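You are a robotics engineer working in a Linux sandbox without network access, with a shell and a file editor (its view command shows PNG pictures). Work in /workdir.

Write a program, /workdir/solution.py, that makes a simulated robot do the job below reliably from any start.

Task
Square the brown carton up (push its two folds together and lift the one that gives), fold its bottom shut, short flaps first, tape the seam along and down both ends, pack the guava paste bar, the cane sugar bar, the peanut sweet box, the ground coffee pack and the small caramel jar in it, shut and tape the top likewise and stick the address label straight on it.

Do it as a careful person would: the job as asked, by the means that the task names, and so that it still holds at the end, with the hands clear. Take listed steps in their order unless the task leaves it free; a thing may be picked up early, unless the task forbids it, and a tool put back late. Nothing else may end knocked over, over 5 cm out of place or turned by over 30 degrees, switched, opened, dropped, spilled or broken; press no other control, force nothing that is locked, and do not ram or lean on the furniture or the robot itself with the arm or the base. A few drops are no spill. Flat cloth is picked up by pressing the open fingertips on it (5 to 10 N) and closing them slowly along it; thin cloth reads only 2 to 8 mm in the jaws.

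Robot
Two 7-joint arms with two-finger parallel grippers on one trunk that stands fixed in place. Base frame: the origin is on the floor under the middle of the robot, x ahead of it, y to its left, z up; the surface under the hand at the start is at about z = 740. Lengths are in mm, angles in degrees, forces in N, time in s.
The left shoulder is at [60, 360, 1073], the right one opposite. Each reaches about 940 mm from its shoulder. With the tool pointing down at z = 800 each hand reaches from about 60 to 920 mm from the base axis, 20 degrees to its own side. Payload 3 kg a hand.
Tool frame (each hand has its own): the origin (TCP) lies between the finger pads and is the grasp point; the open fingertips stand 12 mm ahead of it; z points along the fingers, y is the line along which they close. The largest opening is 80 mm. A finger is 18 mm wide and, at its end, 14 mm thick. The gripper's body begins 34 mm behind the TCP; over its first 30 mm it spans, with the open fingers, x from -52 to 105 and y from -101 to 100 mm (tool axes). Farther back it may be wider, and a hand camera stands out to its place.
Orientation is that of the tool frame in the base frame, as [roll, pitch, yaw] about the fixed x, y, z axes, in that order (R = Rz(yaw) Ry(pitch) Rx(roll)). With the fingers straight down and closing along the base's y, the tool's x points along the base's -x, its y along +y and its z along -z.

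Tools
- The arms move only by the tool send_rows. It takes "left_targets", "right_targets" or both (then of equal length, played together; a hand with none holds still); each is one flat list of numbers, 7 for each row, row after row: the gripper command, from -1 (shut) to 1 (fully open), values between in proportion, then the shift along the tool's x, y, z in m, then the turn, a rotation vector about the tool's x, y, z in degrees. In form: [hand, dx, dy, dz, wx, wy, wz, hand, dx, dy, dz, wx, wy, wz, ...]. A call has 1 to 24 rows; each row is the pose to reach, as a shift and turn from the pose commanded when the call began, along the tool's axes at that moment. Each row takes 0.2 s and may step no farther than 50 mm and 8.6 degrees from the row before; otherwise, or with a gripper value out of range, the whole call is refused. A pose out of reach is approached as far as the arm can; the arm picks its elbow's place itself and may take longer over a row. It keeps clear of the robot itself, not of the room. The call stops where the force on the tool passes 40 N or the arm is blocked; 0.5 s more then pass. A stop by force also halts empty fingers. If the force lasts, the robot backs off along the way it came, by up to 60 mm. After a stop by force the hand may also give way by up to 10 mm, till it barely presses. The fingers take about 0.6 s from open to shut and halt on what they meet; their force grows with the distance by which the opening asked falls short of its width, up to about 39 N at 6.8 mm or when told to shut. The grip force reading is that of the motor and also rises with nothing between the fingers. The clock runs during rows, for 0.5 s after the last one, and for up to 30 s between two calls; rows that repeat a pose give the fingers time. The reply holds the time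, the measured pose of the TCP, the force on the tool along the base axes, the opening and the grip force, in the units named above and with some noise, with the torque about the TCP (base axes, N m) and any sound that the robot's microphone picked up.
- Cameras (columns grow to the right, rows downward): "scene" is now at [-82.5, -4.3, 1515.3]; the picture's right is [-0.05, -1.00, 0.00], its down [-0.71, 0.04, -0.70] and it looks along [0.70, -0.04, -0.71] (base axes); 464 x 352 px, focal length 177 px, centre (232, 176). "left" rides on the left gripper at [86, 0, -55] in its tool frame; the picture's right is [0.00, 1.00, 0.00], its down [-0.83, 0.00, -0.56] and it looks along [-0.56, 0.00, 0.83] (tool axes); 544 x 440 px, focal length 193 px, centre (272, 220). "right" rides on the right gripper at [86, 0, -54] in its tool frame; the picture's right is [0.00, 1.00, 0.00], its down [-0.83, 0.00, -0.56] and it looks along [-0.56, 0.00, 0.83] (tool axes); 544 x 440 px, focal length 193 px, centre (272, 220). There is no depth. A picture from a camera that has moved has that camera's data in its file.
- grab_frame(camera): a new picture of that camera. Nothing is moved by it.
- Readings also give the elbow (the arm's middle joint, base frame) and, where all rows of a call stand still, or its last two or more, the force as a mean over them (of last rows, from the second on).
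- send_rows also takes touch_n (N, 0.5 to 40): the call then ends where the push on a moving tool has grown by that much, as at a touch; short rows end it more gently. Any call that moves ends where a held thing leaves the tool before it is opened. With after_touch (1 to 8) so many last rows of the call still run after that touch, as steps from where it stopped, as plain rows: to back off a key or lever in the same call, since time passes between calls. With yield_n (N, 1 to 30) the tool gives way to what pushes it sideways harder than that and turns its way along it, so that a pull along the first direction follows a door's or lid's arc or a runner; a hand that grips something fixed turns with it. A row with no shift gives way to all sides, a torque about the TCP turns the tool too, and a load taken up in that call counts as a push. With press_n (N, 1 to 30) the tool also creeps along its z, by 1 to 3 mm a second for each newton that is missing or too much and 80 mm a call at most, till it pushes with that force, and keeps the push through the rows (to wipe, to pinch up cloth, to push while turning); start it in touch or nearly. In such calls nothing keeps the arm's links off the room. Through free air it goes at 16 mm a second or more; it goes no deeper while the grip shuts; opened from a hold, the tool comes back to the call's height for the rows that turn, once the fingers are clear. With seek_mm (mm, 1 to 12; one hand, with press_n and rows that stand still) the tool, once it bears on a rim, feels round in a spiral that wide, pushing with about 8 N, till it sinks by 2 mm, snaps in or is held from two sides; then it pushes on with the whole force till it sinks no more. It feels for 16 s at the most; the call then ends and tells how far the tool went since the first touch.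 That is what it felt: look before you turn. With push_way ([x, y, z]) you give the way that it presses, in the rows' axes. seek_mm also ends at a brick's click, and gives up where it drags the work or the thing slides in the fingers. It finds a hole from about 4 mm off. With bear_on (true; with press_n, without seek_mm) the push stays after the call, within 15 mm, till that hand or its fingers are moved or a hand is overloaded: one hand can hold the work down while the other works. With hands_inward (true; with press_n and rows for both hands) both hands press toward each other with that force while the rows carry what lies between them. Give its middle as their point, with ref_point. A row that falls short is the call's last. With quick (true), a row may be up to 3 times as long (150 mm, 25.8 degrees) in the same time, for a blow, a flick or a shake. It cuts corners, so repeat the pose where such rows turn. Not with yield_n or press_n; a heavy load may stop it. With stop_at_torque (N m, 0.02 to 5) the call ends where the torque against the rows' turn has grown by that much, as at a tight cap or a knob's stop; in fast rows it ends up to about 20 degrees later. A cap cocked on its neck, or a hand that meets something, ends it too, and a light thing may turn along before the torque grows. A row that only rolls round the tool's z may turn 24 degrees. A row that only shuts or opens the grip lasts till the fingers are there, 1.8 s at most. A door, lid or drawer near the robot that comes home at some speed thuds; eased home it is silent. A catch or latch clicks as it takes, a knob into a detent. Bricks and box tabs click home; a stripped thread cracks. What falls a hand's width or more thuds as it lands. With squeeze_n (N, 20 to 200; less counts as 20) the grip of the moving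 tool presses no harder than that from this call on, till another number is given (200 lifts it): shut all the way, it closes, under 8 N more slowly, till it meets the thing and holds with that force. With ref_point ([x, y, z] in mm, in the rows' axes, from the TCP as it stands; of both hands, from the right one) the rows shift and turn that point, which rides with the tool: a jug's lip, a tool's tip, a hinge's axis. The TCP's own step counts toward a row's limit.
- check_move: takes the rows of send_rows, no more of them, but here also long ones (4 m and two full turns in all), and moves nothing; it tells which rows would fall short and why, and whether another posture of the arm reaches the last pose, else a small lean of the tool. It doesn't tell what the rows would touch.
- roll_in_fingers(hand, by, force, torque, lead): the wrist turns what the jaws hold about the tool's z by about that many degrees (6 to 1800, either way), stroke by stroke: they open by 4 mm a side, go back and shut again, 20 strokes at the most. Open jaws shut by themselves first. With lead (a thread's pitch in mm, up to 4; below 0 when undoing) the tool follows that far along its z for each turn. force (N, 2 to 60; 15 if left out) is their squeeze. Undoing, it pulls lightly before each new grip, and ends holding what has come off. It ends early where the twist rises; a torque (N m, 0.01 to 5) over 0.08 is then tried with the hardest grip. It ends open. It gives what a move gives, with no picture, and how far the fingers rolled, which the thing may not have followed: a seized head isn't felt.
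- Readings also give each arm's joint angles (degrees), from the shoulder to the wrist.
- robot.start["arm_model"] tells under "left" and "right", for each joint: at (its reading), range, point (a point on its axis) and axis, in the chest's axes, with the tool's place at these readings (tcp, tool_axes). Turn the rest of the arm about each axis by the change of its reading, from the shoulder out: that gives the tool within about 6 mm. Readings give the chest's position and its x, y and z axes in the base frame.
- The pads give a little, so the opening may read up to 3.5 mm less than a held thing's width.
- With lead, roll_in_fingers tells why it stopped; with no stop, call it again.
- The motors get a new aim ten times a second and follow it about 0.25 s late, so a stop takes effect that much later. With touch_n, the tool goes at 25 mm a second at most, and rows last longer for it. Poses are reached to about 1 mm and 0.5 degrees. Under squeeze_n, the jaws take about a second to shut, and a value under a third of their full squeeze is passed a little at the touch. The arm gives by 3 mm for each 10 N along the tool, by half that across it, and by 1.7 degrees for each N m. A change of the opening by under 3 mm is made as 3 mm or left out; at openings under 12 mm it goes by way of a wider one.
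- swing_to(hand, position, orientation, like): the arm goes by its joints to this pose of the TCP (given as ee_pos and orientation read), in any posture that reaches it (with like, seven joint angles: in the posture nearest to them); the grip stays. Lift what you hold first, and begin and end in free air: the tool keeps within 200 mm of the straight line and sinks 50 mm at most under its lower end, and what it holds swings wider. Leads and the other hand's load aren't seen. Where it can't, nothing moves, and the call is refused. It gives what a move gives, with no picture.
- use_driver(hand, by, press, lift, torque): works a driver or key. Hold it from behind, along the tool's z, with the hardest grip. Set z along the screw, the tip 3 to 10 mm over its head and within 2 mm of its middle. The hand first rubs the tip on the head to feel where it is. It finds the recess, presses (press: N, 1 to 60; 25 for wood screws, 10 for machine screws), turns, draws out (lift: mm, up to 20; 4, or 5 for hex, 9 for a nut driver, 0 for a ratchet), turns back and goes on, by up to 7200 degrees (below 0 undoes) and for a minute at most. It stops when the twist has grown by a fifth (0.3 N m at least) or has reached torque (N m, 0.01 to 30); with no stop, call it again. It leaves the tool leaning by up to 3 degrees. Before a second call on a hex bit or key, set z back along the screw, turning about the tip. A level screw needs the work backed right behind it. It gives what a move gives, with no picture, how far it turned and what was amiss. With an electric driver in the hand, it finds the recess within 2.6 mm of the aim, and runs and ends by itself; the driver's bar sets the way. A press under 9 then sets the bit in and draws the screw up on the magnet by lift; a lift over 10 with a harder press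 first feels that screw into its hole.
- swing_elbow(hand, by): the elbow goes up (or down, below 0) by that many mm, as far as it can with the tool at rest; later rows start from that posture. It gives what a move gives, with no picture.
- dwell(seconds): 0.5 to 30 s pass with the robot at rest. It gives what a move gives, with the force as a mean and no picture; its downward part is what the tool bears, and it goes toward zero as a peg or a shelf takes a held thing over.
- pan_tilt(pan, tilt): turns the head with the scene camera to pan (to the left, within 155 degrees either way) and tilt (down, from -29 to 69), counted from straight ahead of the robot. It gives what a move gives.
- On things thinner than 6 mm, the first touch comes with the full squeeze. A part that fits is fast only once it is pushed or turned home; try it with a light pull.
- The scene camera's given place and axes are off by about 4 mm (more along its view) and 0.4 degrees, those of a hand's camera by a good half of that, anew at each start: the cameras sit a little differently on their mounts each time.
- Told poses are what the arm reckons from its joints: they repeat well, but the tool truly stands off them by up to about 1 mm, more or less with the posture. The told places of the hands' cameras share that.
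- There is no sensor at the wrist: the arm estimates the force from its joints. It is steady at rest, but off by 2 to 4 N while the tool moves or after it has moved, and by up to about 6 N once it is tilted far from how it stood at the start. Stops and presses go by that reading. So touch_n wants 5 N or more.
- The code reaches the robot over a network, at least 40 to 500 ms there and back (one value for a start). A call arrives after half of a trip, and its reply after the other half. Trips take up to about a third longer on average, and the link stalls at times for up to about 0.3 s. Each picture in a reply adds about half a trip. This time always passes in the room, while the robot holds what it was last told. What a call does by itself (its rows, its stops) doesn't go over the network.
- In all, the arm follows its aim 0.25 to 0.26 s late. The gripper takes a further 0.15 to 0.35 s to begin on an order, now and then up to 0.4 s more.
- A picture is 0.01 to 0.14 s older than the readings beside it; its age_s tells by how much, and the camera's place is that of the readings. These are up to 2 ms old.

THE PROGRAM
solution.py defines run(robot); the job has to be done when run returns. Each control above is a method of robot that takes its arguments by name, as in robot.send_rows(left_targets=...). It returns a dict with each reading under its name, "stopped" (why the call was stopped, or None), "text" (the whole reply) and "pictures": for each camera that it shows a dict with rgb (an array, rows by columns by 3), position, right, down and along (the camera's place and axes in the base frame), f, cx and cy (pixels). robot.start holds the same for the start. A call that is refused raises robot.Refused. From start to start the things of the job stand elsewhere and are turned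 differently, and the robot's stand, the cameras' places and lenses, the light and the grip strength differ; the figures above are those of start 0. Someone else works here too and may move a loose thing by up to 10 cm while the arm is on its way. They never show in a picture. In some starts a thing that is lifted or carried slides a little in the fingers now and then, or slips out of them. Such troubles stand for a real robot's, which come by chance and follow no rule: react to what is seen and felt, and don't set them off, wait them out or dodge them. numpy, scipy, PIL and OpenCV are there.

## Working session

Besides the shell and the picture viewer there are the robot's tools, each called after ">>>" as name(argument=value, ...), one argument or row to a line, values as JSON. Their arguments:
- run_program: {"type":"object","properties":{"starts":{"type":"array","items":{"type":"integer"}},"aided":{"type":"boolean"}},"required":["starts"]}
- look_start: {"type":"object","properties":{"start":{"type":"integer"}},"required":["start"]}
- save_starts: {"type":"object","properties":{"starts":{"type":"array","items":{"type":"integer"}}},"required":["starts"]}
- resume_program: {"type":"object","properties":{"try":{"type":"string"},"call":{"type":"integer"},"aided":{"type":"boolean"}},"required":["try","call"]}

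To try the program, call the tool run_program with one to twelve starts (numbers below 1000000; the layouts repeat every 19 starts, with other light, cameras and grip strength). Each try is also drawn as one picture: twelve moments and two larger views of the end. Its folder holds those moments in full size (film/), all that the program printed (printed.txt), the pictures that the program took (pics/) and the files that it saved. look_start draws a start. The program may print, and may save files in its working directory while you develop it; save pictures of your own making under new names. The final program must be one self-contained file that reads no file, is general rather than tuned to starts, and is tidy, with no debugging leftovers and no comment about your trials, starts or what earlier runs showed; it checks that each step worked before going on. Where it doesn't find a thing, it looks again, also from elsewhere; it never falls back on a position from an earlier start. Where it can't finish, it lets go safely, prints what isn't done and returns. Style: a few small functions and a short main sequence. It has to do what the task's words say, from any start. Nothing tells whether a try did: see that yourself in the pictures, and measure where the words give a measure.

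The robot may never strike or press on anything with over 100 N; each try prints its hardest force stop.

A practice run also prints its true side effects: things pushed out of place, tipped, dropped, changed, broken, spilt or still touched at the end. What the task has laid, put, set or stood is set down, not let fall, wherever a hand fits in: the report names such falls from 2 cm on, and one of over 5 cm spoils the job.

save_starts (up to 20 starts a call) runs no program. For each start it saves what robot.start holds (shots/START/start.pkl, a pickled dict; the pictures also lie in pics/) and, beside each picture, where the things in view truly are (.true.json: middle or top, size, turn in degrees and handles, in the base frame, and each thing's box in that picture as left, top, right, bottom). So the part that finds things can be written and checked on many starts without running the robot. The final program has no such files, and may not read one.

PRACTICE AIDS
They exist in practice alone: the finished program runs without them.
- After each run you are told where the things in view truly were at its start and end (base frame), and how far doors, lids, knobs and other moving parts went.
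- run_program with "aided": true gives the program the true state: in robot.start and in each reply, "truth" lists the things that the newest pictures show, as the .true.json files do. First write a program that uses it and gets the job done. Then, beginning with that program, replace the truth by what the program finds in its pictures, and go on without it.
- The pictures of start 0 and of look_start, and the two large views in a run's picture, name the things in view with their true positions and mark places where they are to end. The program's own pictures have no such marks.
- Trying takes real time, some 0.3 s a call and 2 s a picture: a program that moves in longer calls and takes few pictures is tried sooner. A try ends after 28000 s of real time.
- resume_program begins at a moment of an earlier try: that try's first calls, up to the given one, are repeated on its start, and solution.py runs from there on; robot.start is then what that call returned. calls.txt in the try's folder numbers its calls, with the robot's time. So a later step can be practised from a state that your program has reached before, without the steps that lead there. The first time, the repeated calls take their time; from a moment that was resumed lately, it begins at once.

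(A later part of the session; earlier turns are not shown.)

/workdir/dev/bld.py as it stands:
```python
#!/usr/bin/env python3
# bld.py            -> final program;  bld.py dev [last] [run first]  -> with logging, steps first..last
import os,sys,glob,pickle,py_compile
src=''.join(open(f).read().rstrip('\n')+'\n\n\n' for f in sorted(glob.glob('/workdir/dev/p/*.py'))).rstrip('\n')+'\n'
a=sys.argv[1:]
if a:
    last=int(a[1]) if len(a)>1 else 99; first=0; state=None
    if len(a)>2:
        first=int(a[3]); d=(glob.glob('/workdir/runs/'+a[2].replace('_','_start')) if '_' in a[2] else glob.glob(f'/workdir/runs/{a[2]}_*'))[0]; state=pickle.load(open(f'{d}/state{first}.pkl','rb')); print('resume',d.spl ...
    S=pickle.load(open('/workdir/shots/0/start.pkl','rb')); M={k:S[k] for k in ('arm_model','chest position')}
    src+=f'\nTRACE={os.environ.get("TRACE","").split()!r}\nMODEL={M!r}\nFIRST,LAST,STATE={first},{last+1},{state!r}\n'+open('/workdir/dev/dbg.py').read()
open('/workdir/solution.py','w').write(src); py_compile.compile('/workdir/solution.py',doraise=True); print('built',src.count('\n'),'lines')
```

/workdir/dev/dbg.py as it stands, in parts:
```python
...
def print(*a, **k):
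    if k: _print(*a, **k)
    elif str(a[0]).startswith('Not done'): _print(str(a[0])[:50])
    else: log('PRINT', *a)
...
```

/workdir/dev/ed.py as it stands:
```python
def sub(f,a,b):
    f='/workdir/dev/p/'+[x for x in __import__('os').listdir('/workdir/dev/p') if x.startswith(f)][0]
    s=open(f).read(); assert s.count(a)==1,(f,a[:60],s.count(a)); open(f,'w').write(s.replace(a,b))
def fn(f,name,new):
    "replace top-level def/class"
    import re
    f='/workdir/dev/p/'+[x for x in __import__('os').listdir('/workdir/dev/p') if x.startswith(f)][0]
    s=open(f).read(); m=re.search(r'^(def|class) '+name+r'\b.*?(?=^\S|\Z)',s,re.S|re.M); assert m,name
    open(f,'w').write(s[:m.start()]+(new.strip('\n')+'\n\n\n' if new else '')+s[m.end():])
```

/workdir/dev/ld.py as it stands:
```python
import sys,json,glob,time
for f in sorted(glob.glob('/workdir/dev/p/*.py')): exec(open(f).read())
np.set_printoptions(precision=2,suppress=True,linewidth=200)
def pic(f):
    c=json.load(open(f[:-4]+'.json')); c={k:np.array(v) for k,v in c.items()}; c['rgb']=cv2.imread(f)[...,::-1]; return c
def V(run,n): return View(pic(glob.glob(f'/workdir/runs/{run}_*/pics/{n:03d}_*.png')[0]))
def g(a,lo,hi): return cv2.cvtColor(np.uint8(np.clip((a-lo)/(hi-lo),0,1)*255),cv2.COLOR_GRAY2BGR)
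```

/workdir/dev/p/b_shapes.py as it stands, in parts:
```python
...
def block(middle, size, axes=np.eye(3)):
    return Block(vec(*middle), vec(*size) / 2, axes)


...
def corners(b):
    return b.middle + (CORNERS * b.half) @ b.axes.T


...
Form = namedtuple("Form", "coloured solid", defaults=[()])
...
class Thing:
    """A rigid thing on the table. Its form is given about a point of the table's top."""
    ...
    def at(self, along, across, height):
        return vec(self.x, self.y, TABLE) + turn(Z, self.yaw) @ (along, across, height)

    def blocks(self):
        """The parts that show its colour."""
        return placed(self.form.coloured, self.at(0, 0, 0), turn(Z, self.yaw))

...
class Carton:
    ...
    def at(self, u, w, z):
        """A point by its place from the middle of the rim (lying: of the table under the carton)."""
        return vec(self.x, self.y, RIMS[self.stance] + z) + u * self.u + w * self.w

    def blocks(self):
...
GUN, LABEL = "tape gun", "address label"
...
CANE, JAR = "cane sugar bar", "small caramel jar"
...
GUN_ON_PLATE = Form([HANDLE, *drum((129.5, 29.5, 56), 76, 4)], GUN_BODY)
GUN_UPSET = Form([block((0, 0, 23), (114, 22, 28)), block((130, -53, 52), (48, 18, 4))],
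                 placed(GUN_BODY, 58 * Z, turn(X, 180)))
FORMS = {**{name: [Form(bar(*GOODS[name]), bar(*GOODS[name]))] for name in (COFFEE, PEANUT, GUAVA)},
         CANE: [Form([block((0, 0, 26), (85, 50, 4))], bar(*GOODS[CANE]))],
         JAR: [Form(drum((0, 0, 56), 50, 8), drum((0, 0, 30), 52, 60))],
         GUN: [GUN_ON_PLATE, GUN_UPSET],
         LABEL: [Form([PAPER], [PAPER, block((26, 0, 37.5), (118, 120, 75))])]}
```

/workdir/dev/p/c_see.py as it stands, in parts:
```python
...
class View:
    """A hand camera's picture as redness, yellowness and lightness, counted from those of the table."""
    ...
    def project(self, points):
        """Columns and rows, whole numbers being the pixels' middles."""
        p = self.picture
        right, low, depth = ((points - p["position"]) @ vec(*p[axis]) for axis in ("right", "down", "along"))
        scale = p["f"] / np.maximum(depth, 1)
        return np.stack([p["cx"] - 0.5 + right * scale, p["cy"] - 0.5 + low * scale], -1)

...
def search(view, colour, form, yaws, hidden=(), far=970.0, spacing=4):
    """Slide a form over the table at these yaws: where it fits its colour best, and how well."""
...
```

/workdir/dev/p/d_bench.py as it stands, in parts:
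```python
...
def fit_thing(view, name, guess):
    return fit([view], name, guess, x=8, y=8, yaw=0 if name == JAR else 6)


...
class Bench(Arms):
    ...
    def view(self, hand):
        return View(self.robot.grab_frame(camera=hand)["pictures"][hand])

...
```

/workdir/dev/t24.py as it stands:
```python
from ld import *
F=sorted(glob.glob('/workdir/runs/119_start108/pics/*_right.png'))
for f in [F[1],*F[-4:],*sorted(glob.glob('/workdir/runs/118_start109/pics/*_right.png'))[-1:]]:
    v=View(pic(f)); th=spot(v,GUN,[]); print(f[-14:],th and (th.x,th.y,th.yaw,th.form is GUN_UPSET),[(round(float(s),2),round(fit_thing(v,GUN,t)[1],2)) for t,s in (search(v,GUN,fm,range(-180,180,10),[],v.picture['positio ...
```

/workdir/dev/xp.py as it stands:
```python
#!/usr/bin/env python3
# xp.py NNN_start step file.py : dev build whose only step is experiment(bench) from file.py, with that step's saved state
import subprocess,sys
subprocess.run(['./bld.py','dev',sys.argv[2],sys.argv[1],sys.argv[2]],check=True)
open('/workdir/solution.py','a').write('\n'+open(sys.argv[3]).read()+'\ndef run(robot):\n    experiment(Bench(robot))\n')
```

```bash
cd /workdir/dev; cat > t25.py <<'E'
from ld import *
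F=sorted(glob.glob('/workdir/runs/119_start108/pics/*_right.png'))[-4:]
ims=[]
for f in F:
    v=View(pic(f)); th=Thing(943,-372,169,GUN_UPSET)
    im=cv2.imread(f); c=v.project(th.at(80,0,30)); 
    x0,y0=int(max(0,c[0]-80)),int(max(0,c[1]-60)); k=5
    big=cv2.resize(im[y0:y0+120,x0:x0+160],None,fx=k,fy=k,interpolation=cv2.INTER_CUBIC)
    for b in th.blocks():
        cv2.polylines(big,[cv2.convexHull(np.int32((v.project(corners(b))-(x0,y0)+.5)*k))],True,(0,255,0),1)
    pad=np.zeros((600,800,3),np.uint8); pad[:big.shape[0],:big.shape[1]]=big; ims.append(pad); print(v.picture['position'])
cv2.imwrite('/tmp/a.png',np.vstack([np.hstack(ims[:2]),np.hstack(ims[2:])]))
E
python3 t25.py
```

```text
[ 534.9 -329.7 1155.2]
[ 615.2 -480.  1115. ]
[ 705.3 -260.7 1135.7]
[ 475.3  -99.9 1253.9]
```

View /tmp/a.png

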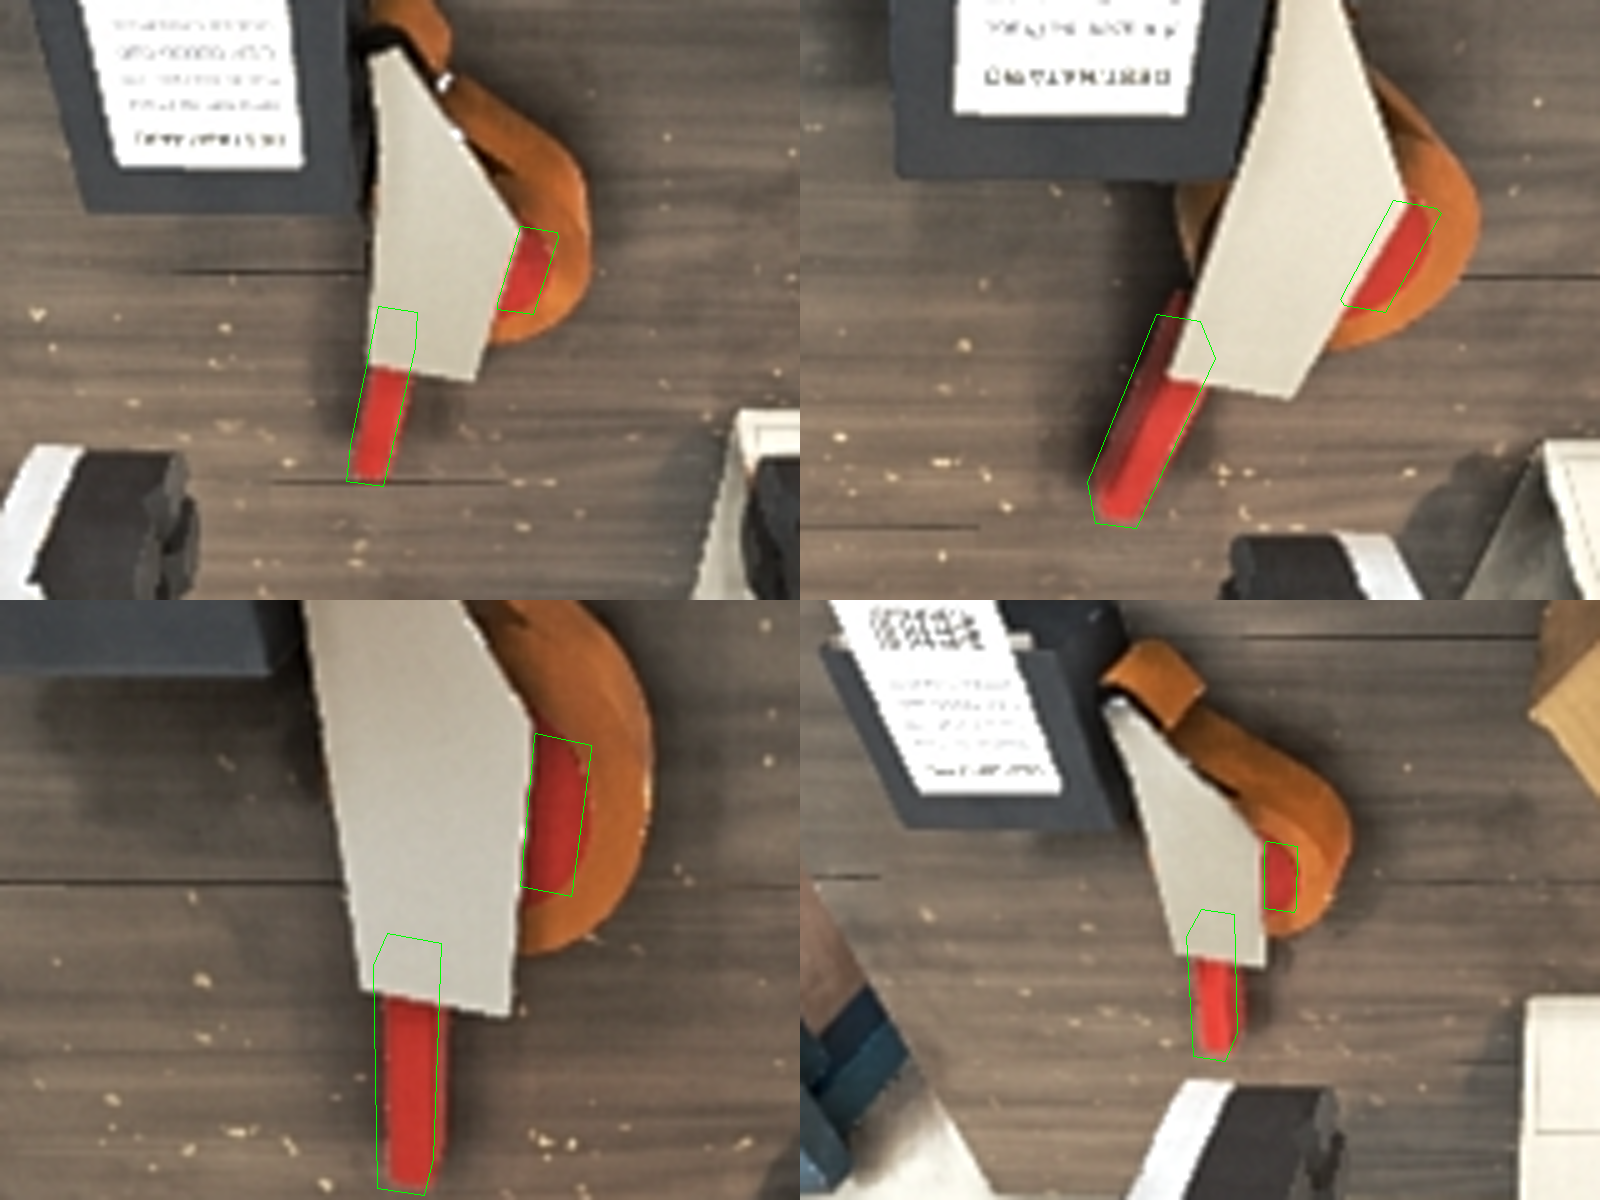

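```bash
cd /workdir/dev; cat > /tmp/e.py <<'E'
import sys; sys.path.insert(0,'/workdir/dev')
from ed import sub
sub('p/b_shapes.py','Form([block((0, 0, 23), (114, 22, 28)), block((130, -53, 52), (48, 18, 4))],','Form([block((-14, 0, 25), (80, 20, 24)), block((130, -52, 52), (46, 16, 4))],')
E
cat ed.py; python3 /tmp/e.py; python3 t24.py
```

```text
def sub(f,a,b):
    f='/workdir/dev/p/'+[x for x in __import__('os').listdir('/workdir/dev/p') if x.startswith(f)][0]
    s=open(f).read(); assert s.count(a)==1,(f,a[:60],s.count(a)); open(f,'w').write(s.replace(a,b))
def fn(f,name,new):
    "replace top-level def/class"
    import re
    f='/workdir/dev/p/'+[x for x in __import__('os').listdir('/workdir/dev/p') if x.startswith(f)][0]
    s=open(f).read(); m=re.search(r'^(def|class) '+name+r'\b.*?(?=^\S|\Z)',s,re.S|re.M); assert m,name
    open(f,'w').write(s[:m.start()]+(new.strip('\n')+'\n\n\n' if new else '')+s[m.end():])
/125_right.png (np.float64(632.5), np.float64(-282.75), 2.0625, False) [(0.72, 0.84), (0.54, 0.77)]
/191_right.png None [(0.18, 0.26), (0.38, 0.58)]
/193_right.png (np.float64(955.75), np.float64(-372.0), 169.1875, True) [(0.28, 0.26), (0.51, 0.66)]
/195_right.png (np.float64(947.25), np.float64(-369.25), 170, True) [(0.25, 0.29), (0.58, 0.72)]
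/197_right.png None [(0.19, 0.24), (0.22, 0.29)]
/651_right.png (np.float64(941.0), np.float64(-297.0), -60, True) [(0.5, 0.82), (0.41, 0.96)]Traceback (most recent call last):
  File "/tmp/e.py", line 3, in <module>
    sub('p/b_shapes.py','Form([block((0, 0, 23), (114, 22, 28)), block((130, -53, 52), (48, 18, 4))],','Form([block((-14, 0, 25), (80, 20, 24)), block((130, -52, 52), (46, 16, 4))],')
    ~~~^^^^^^^^^^^^^^^^^^^^^^^^^^^^^^^^^^^^^^^^^^^^^^^^^^^^^^^^^^^^^^^^^^^^^^^^^^^^^^^^^^^^^^^^^^^^^^^^^^^^^^^^^^^^^^^^^^^^^^^^^^^^^^^^^^^^^^^^^^^^^^^^^^^^^^^^^^^^^^^^^^^^^^^^^^^^^^^^
  File "/workdir/dev/ed.py", line 2, in sub
    f='/workdir/dev/p/'+[x for x in __import__('os').listdir('/workdir/dev/p') if x.startswith(f)][0]
                        ~~~~~~~~~~~~~~~~~~~~~~~~~~~~~~~~~~~~~~~~~~~~~~~~~~~~~~~~~~~~~~~~~~~~~~~~~~^^^
IndexError: list index out of range
```

```bash
cd /workdir/dev; python3 - <<'E'
from ed import sub,fn
sub('b_','Form([block((0, 0, 23), (114, 22, 28)), block((130, -53, 52), (48, 18, 4))],','Form([block((-14, 0, 25), (80, 20, 24)), block((130, -52, 52), (46, 16, 4))],')
E
python3 t24.py
```

```text
/125_right.png (np.float64(632.5), np.float64(-282.75), 2.0625, False) [(0.72, 0.84), (0.53, 0.51)]
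/191_right.png (np.float64(949.5), np.float64(-370.0), 169.625, True) [(0.18, 0.26), (0.37, 0.81)]
/193_right.png (np.float64(942.5), np.float64(-369.75), 167.5, True) [(0.28, 0.26), (0.57, 0.82)]
/195_right.png (np.float64(941.0), np.float64(-368.0), 170, True) [(0.25, 0.29), (0.63, 0.92)]
/197_right.png None [(0.19, 0.24), (0.29, 0.29)]
/651_right.png (np.float64(939.0), np.float64(-300.0), -58.5, True) [(0.5, 0.82), (0.35, 0.99)]
```

```bash
cd /workdir/dev; python3 - <<'E'
from ed import sub,fn
fn('d_','spot','''
def spot(view, name, hidden):
    """The thing as it lies in a view, or None."""
    yaws = {JAR: [0], LABEL: range(-60, 61, 10), GUN: range(-180, 180, 10)}.get(name, range(-90, 90, 10))
    found = [(1.15, None)]
    for doubt, form in zip((0, 0.12), FORMS[name]):
        tried = []
        for _ in range(3):
            guess, score = search(view, name, form, yaws, hidden + tried, view.picture["position"][0] + 440)
            thing, share = fit_thing(view, name, guess)
            if score + share > 1.45:
                return thing
            found.append((score + share - doubt if score > 0.35 and share > 0.65 else 0, thing))
            tried += guess.blocks()
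    return max(found, key=lambda result: result[0])[1]
''')
E
python3 t24.py; ./xp.py 118_108 7 x_drop.py
```

```text
/125_right.png (np.float64(632.5), np.float64(-282.75), 2.0625, False) [(0.72, 0.84), (0.53, 0.51)]
/191_right.png None [(0.18, 0.26), (0.37, 0.81)]
/193_right.png (np.float64(942.5), np.float64(-369.75), 167.5, True) [(0.28, 0.26), (0.57, 0.82)]
/195_right.png (np.float64(941.0), np.float64(-368.0), 170, True) [(0.25, 0.29), (0.63, 0.92)]
/197_right.png None [(0.19, 0.24), (0.29, 0.29)]
/651_right.png (np.float64(941.0), np.float64(-305.25), 121.25, False) [(0.5, 0.82), (0.35, 0.99)]
resume 118_start108 call 95
built 1651 lines
```

>>> resume_program(
  try="118_start108",
  call=95,
  aided=true,
)

```text
start 108: the program ran to its end; ended at 388 s after 80 calls; force stops 1, the hardest at 58 N; side effects: yard tape gun is still touched; picture: runs/120_start108/film.png
truly, at the start (base frame, mm): guava paste bar middle [599.0, 365.0, 756.0], turned -108.0 degrees; brown carton inside top [665.0, 125.0, 828.0], turned -90.0 degrees; cane sugar bar middle [688.0, 309.0, 754.0], turned -69.0 degrees; peanut sweet box middle [890.0, 330.0, 757.0], turned -9.0 degrees; ground coffee pack middle [736.0, 512.0, 759.0], turned 178.0 degrees; small caramel jar middle [615.0, 477.0, 770.0], turned -46.0 degrees; address label middle [695.0, -435.0, 815.0], turned -90.0 degrees; brown carton left bottom flap middle [620.0, 160.0, 749.0], turned to 0.0 degrees (shut 90.0, open 0.0); brown carton front bottom flap middle [616.0, 125.0, 742.0], turned to 0.0 degrees (shut 90.0, open 0.0); brown carton left wall middle [710.0, 160.0, 749.0], turned to 2.0 degrees (shut 90.0, open 0.0); brown carton back bottom flap middle [616.0, -45.0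, 752.0], turned to 0.0 degrees (shut 90.0, open 0.0); brown carton left top flap middle [800.0, 160.0, 749.0], turned to 0.0 degrees (shut 90.0, open 0.0)
truly, at the end (base frame, mm): brown carton middle [678.0, 74.0, 876.0], turned 138.0 degrees; guava paste bar middle [599.0, 365.0, 756.0], turned -108.0 degrees; cane sugar bar middle [688.0, 309.0, 754.0], turned -69.0 degrees; peanut sweet box middle [890.0, 330.0, 757.0], turned -9.0 degrees; ground coffee pack middle [736.0, 512.0, 759.0], turned 178.0 degrees; small caramel jar middle [615.0, 477.0, 770.0], turned -46.0 degrees; address label middle [695.0, -435.0, 815.0], turned -90.0 degrees; red tape gun middle [993.0, -268.0, 791.0], turned 147.0 degrees; label feeder middle [721.0, -435.0, 777.0], turned -90.0 degrees; brown carton front bottom flap middle [661.0, 55.0, 962.0], turned to 35.8 degrees (shut 90.0, open 0.0); brown carton right bottom flap middle [558.0, 63.0, 924.0], turned to 88.8 degrees (shut 90.0, open 0.0); brown carton right wall middle [527.0, 93.0, 876.0], turned to 88.0 degrees (shut 90.0, open 0.0); brown carton back bottom flap middle [580.0, -26.0, 954.0], turned to 52.2 degrees (shut 90.0, open 0.0); brown carton left bottom flap middle [677.0, -40.0, 924.0], turned to 88.4 degrees (shut 90.0, open 0.0); leaflet middle [1069.0, 50.0, 873.0], turned -90.0 degrees; brown carton back wall middle [557.0, -51.0, 876.0], turned to 92.0 degrees (shut 90.0, open 0.0)
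truly, parts that move: brown carton left bottom flap turns from 90 (shut) to 0 (open) degrees: 0 at the start, 0 to 88.4 on the way, 88.4 at the end; brown carton front bottom flap turns from 90 (shut) to 0 (open) degrees: 0 at the start, 0 to 35.8 on the way, 35.8 at the end; brown carton left wall turns from 90 (shut) to 0 (open) degrees: 2 at the start, 2 to 88 on the way, 88 at the end; brown carton back bottom flap turns from 90 (shut) to 0 (open) degrees: 0 at the start, 0 to 52.2 on the way, 52.2 at the end; brown carton left top flap turns from 90 (shut) to 0 (open) degrees: 0 at the start, 0 to 0 on the way, 0 at the end; brown carton right bottom flap turns from 90 (shut) to 0 (open) degrees: 88.8 at the start, 88.8 to 88.8 on the way, 88.8 at the end; brown carton back wall turns from 90 (shut) to 0 (open) degrees: 92 at the start, 92 to 92 on the way, 92 at the end; brown carton right wall turns from 90 (shut) to 0 (open) degrees: 88 at the start, 88 to 88 on the way, 88 at the end
```

```bash
cd /workdir/runs/120_start108; cut -c1-210 log.txt | tail -75
```

```text
  117 t260 step>swing r[828 -232 1090] F[1 -2 -3] w21.8 q[8 31 -10 88 86 58 -77]
DROP 1.5 [828 -232 1090]
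  118 t263 step>grip r[828 -233 1090] F[1 -2 1] w59.9 heard: thud
  119 t264 let_go>grip r[828 -233 1090] F[1 -2 1] w59.9
  120 t267 let_go>withdraw r[789 -240 1191] F[1 -3 -1] w59.9
  121 t270 let_go>withdraw r[621 -330 1190] F[1 0 0] w59.9
  122 t272 park>swing r[620 -330 1101] F[-1 1 -1] w59.9 q[6 1 -3 113 0 66 3]
  123 t274 let_go>grip l[667 173 1097] F[2 2 1] w50.0
  124 t276 let_go>withdraw l[628 185 1197] F[1 1 -2] w50.0
  125 t279 let_go>withdraw l[620 330 1197] F[2 2 -3] w50.0
  126 t281 park>swing l[620 330 1100] F[1 0 -1] w50.0 q[-1 1 4 113 0 66 3]
GUN 1.5 None
  130 t286 measure_carton>swing l[600 235 1190] F[3 1 0] w50.0 q[1 -4 5 107 23 75 -90]
  131 t290 measure_carton>swing r[600 -205 1190] F[1 -1 -1] w59.9 q[10 -3 0 107 22 74 -87]
FIT 132 card 0.98 bottom up 618 14 -42.2 c90 flaps [91 91 38 52] | true in [620 10 921] yaw 138.0 bw [557 -51 876] bbf=52 btf=1 fbf=36 ftf=1 lbf=88 lw=88 rbf=89
  134 t294 lookouts>swing r[620 -330 1100] F[-1 2 0] w59.9 q[6 1 -2 113 0 66 3]
FIT 135 tape gun 0.50 1008 -136 -98
FIT 135 tape gun 0.50 1056 -336 139
FIT 135 tape gun 0.50 1056 -336 139
FIT 135 tape gun 0.59 926 -270 167
FIT 135 tape gun 0.95 952 -276 -13
FIT 135 tape gun 0.93 951 -278 -16
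  136 t298 lookouts>swing r[700 -478 1060] F[-1 0 0] w59.9 q[-10 18 -1 95 0 66 -11]
FIT 137 tape gun 0.54 1014 -352 132 | err -14.5 -25.0 -16.5 tilt 90
FIT 137 tape gun 0.59 1024 -336 141 | err -3.5 -9.0 -7.2 tilt 90
FIT 137 tape gun 0.50 464 -672 -144 | err -564.0 -345.0 68.0 tilt 90
FIT 137 tape gun 0.60 924 -252 -200 | err -104.0 75.0 12.0 tilt 90
FIT 137 tape gun 0.91 948 -258 -7 | err -80.2 69.0 -155.4 tilt 90
FIT 137 tape gun 0.60 919 -254 -187 | err -109.0 73.0 25.2 tilt 90
  138 t306 approach>swing r[864 -247 976] F[1 3 2] w59.9 q[9 45 0 72 -8 45 -159]
  139 t308 approach>approach r[864 -247 886] F[0 -1 0] w39.8
FIT 140 tape gun 0.52 902 -235 -16 | err -124.2 91.0 -164.4 tilt 90
  141 t310 approach>approach r[863 -248 977] F[0 0 0] w39.8
  142 t315 lookouts>swing r[620 -330 1100] F[2 2 -1] w39.8 q[6 1 -3 113 0 66 3]
FIT 143 tape gun 0.50 1008 -132 -98 | err -20.0 195.0 114.0 tilt 90
FIT 143 tape gun 0.49 1050 -291 159 | err 22.0 36.0 10.8 tilt 90
FIT 143 tape gun 0.49 1050 -291 159 | err 22.0 36.0 10.8 tilt 90
FIT 143 tape gun 0.96 952 -276 -13 | err -76.5 51.0 -161.0 tilt 90
  144 t321 approach>swing r[869 -257 976] F[-2 1 0] w39.8 q[9 46 -1 70 -9 46 -154]
  145 t322 approach>approach r[869 -257 886] F[0 0 -2] w39.8
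FIT 146 tape gun 0.99 1024 -325 -51 | err -4.0 2.2 161.1 tilt 90
  147 t322 approach>swing r[869 -257 886] F[0 0 -2] w39.8 q[10 53 -3 71 -8 38 -153]
  148 t326 swing>withdraw r[869 -257 1080] F[-1 -1 -1] w39.8
  149 t330 swing>withdraw r[620 -330 1080] F[0 2 1] w39.8
  150 t334 approach>swing r[620 -330 1100] F[-2 0 -1] w39.8 q[4 1 0 113 0 66 3]
  151 t334 approach>swing r[620 -330 1100] F[-2 0 -1] w39.8 q[4 1 0 113 0 66 3]
FAIL back it found no way there; nothing moved return_gun>find_gun>turn_gun_over>hold_gun>approach>approach>swing>go>call>call>f>call>_answer
  152 t336 let_go>grip r[620 -330 1100] F[-2 0 -1] w39.8
  153 t338 let_go>withdraw r[580 -332 1200] F[0 0 0] w39.8
  154 t340 let_go>withdraw r[620 -330 1200] F[-2 0 0] w39.8
  155 t341 park>swing r[620 -330 1101] F[1 0 1] w39.8 q[4 1 0 113 0 66 3]
  156 t343 let_go>grip l[600 235 1190] F[4 1 0] w50.0
  157 t344 let_go>withdraw l[562 244 1199] F[0 -1 0] w50.0
  158 t346 let_go>withdraw l[620 330 1200] F[2 1 -2] w50.0
  159 t350 park>swing l[620 330 1100] F[1 2 2] w50.0 q[1 1 2 113 0 66 3]
  160 t353 measure_carton>swing l[600 234 1190] F[2 1 0] w50.0 q[4 -4 2 107 23 75 -90]
  161 t356 measure_carton>swing r[600 -206 1191] F[0 -1 -1] w39.8 q[7 -3 2 107 23 74 -87]
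FIT 162 card 0.98 bottom up 618 14 -42.6 c89 flaps [91 91 38 54] | true in [620 10 921] yaw 138.0 bw [557 -51 876] bbf=52 btf=1 fbf=36 ftf=1 lbf=88 lw=88 rbf=89
  164 t361 lookouts>swing r[620 -330 1100] F[1 1 2] w39.8 q[3 1 0 113 0 66 3]
FIT 165 tape gun 0.50 1004 -140 -98 | err -24.0 187.0 114.0 tilt 90
FIT 165 tape gun 0.50 456 -784 -186 | err -572.0 -457.0 26.0 tilt 90
FIT 165 tape gun 0.50 456 -784 -186 | err -572.0 -457.0 26.0 tilt 90
FIT 165 tape gun 0.95 952 -277 -13 | err -75.8 50.0 -161.0 tilt 90
  166 t377 approach>swing r[906 -317 944] F[2 1 0] w39.8 q[-12 51 20 79 9 11 -171]
  167 t378 approach>approach r[905 -317 854] F[-1 0 0] w53.9
FIT 168 tape gun 0.92 908 -273 -10 | err -120.5 54.0 -157.6 tilt 90
  169 t380 approach>swing r[863 -317 944] F[1 0 -2] w53.9 q[-26 48 33 92 -9 7 -163]
  170 t382 approach>approach r[863 -316 854] F[0 2 -1] w53.9
FIT 171 tape gun 0.89 913 -259 -17 | err -115.0 68.0 -165.1 tilt 90
  172 t384 approach>swing r[863 -296 944] F[1 0 -1] w53.9 q[-9 43 18 93 9 3 -164]
  173 t386 approach>approach r[864 -295 854] F[-2 -1 1] w53.9
FIT 174 tape gun 0.90 911 -260 -16 | err -117.2 66.5 -164.2 tilt 90
FELT room tape g 52
  175 t388 hold_gun>take r[913 -283 836] F[0 2 1] w55.0 stopped in row 3 (right hand): the force on the tool passed its limit at 58 N (the readings are from after the stop); the commanded pose is now the measur
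FAIL back stopped in row 3 (right hand): the force on the tool passed its limit at 58 N (the readings are from return_gun>find_gun>turn_gun_over>shift_gun>hold_gun>take>move><genexpr>>play>call>call>require
```

View /workdir/runs/120_start108/film.png

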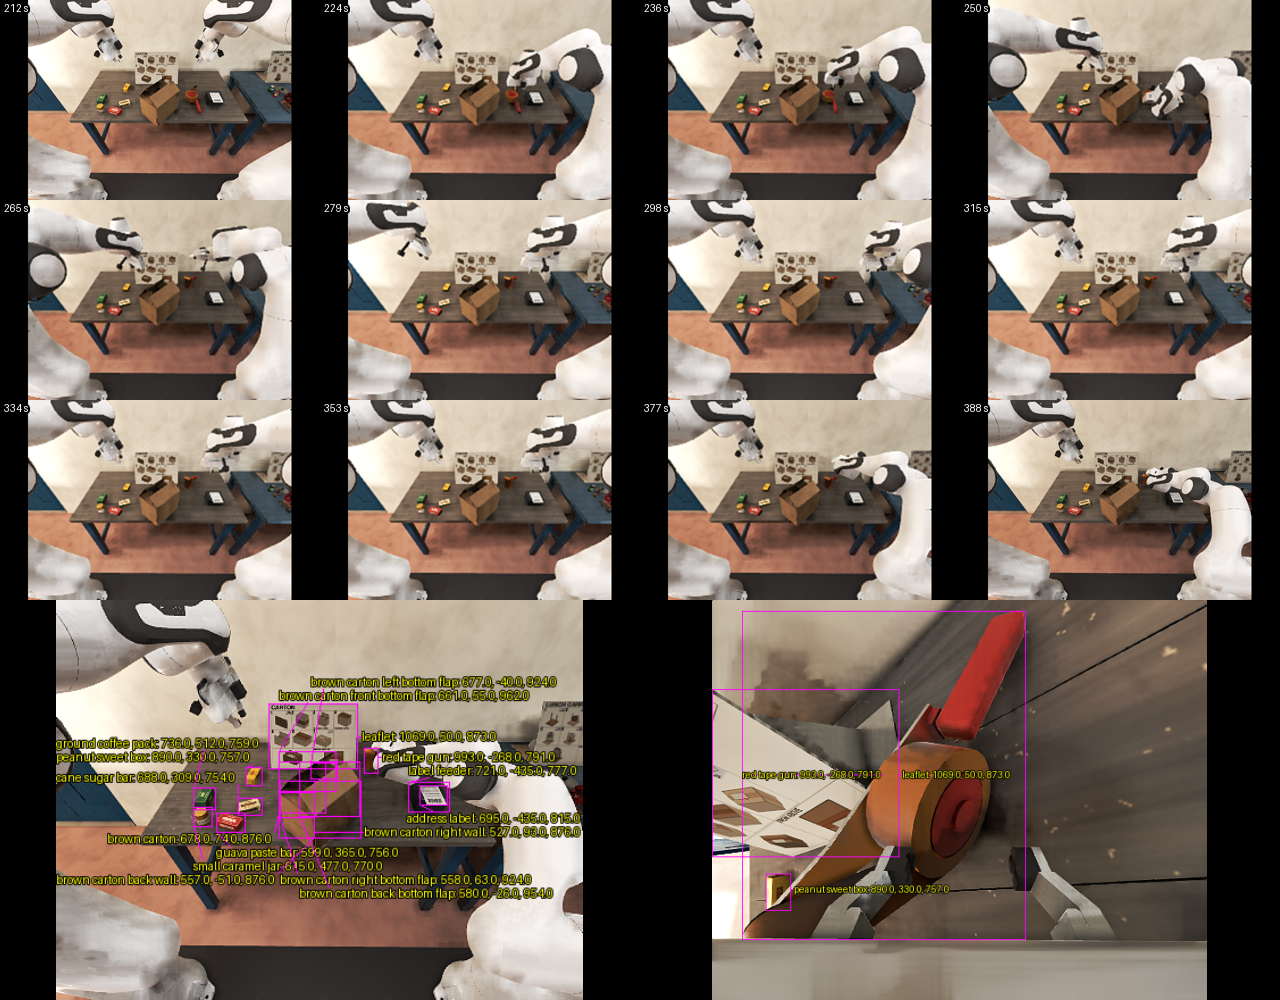

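```bash
cd /workdir/runs; grep -H "^FAIL.*Slipped" 1[01]*/log.txt | sed -E 's/\/log.txt:FAIL//; s/Slipped it slipped out of the fingers//; s/>move.*//; s/>go>.*//' | cut -c1-150; echo; grep -c "STEP 7\|STEP 19" 1[01]*/log.txt | awk -F: '{s+=$2} END{print s}'
```

```text
106_start5 6 tape the bottom  @ tape_shut>take_gun>shift
106_start5 7 turn the carton over  @ turn_over>carry_between
107_start27 7 tape the bottom  @ tape_shut>put_gun_down
108_start27 7 tape the bottom  @ tape_shut>take_gun
108_start27 7 tape the bottom  @ tape_shut>put_gun_down
108_start27 7 tape the bottom  @ tape_shut>take_gun>shift
109_start101 7 tape the bottom  @ tape_shut>tape_far_end
109_start97 15 pack the ground coffee pack  @ pack>lift_goods>shift
109_start99 7 tape the bottom  @ tape_shut>take_gun
114_start103 13 pack the cane sugar bar  @ pack>lift_goods>shift
118_start109 16 pack the small caramel jar  @ pack
118_start109 19 tape the top  @ tape_shut>tape_far_end>swing
118_start110 8 turn the carton over  @ turn_over>shift_carton>carry_between
118_start112 12 pack the guava paste bar  @ pack>bring_into_the_open>lift_goods>shift

100
```

```bash
cd /workdir/dev; ./bld.py dev
```

```text
built 1651 lines
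```

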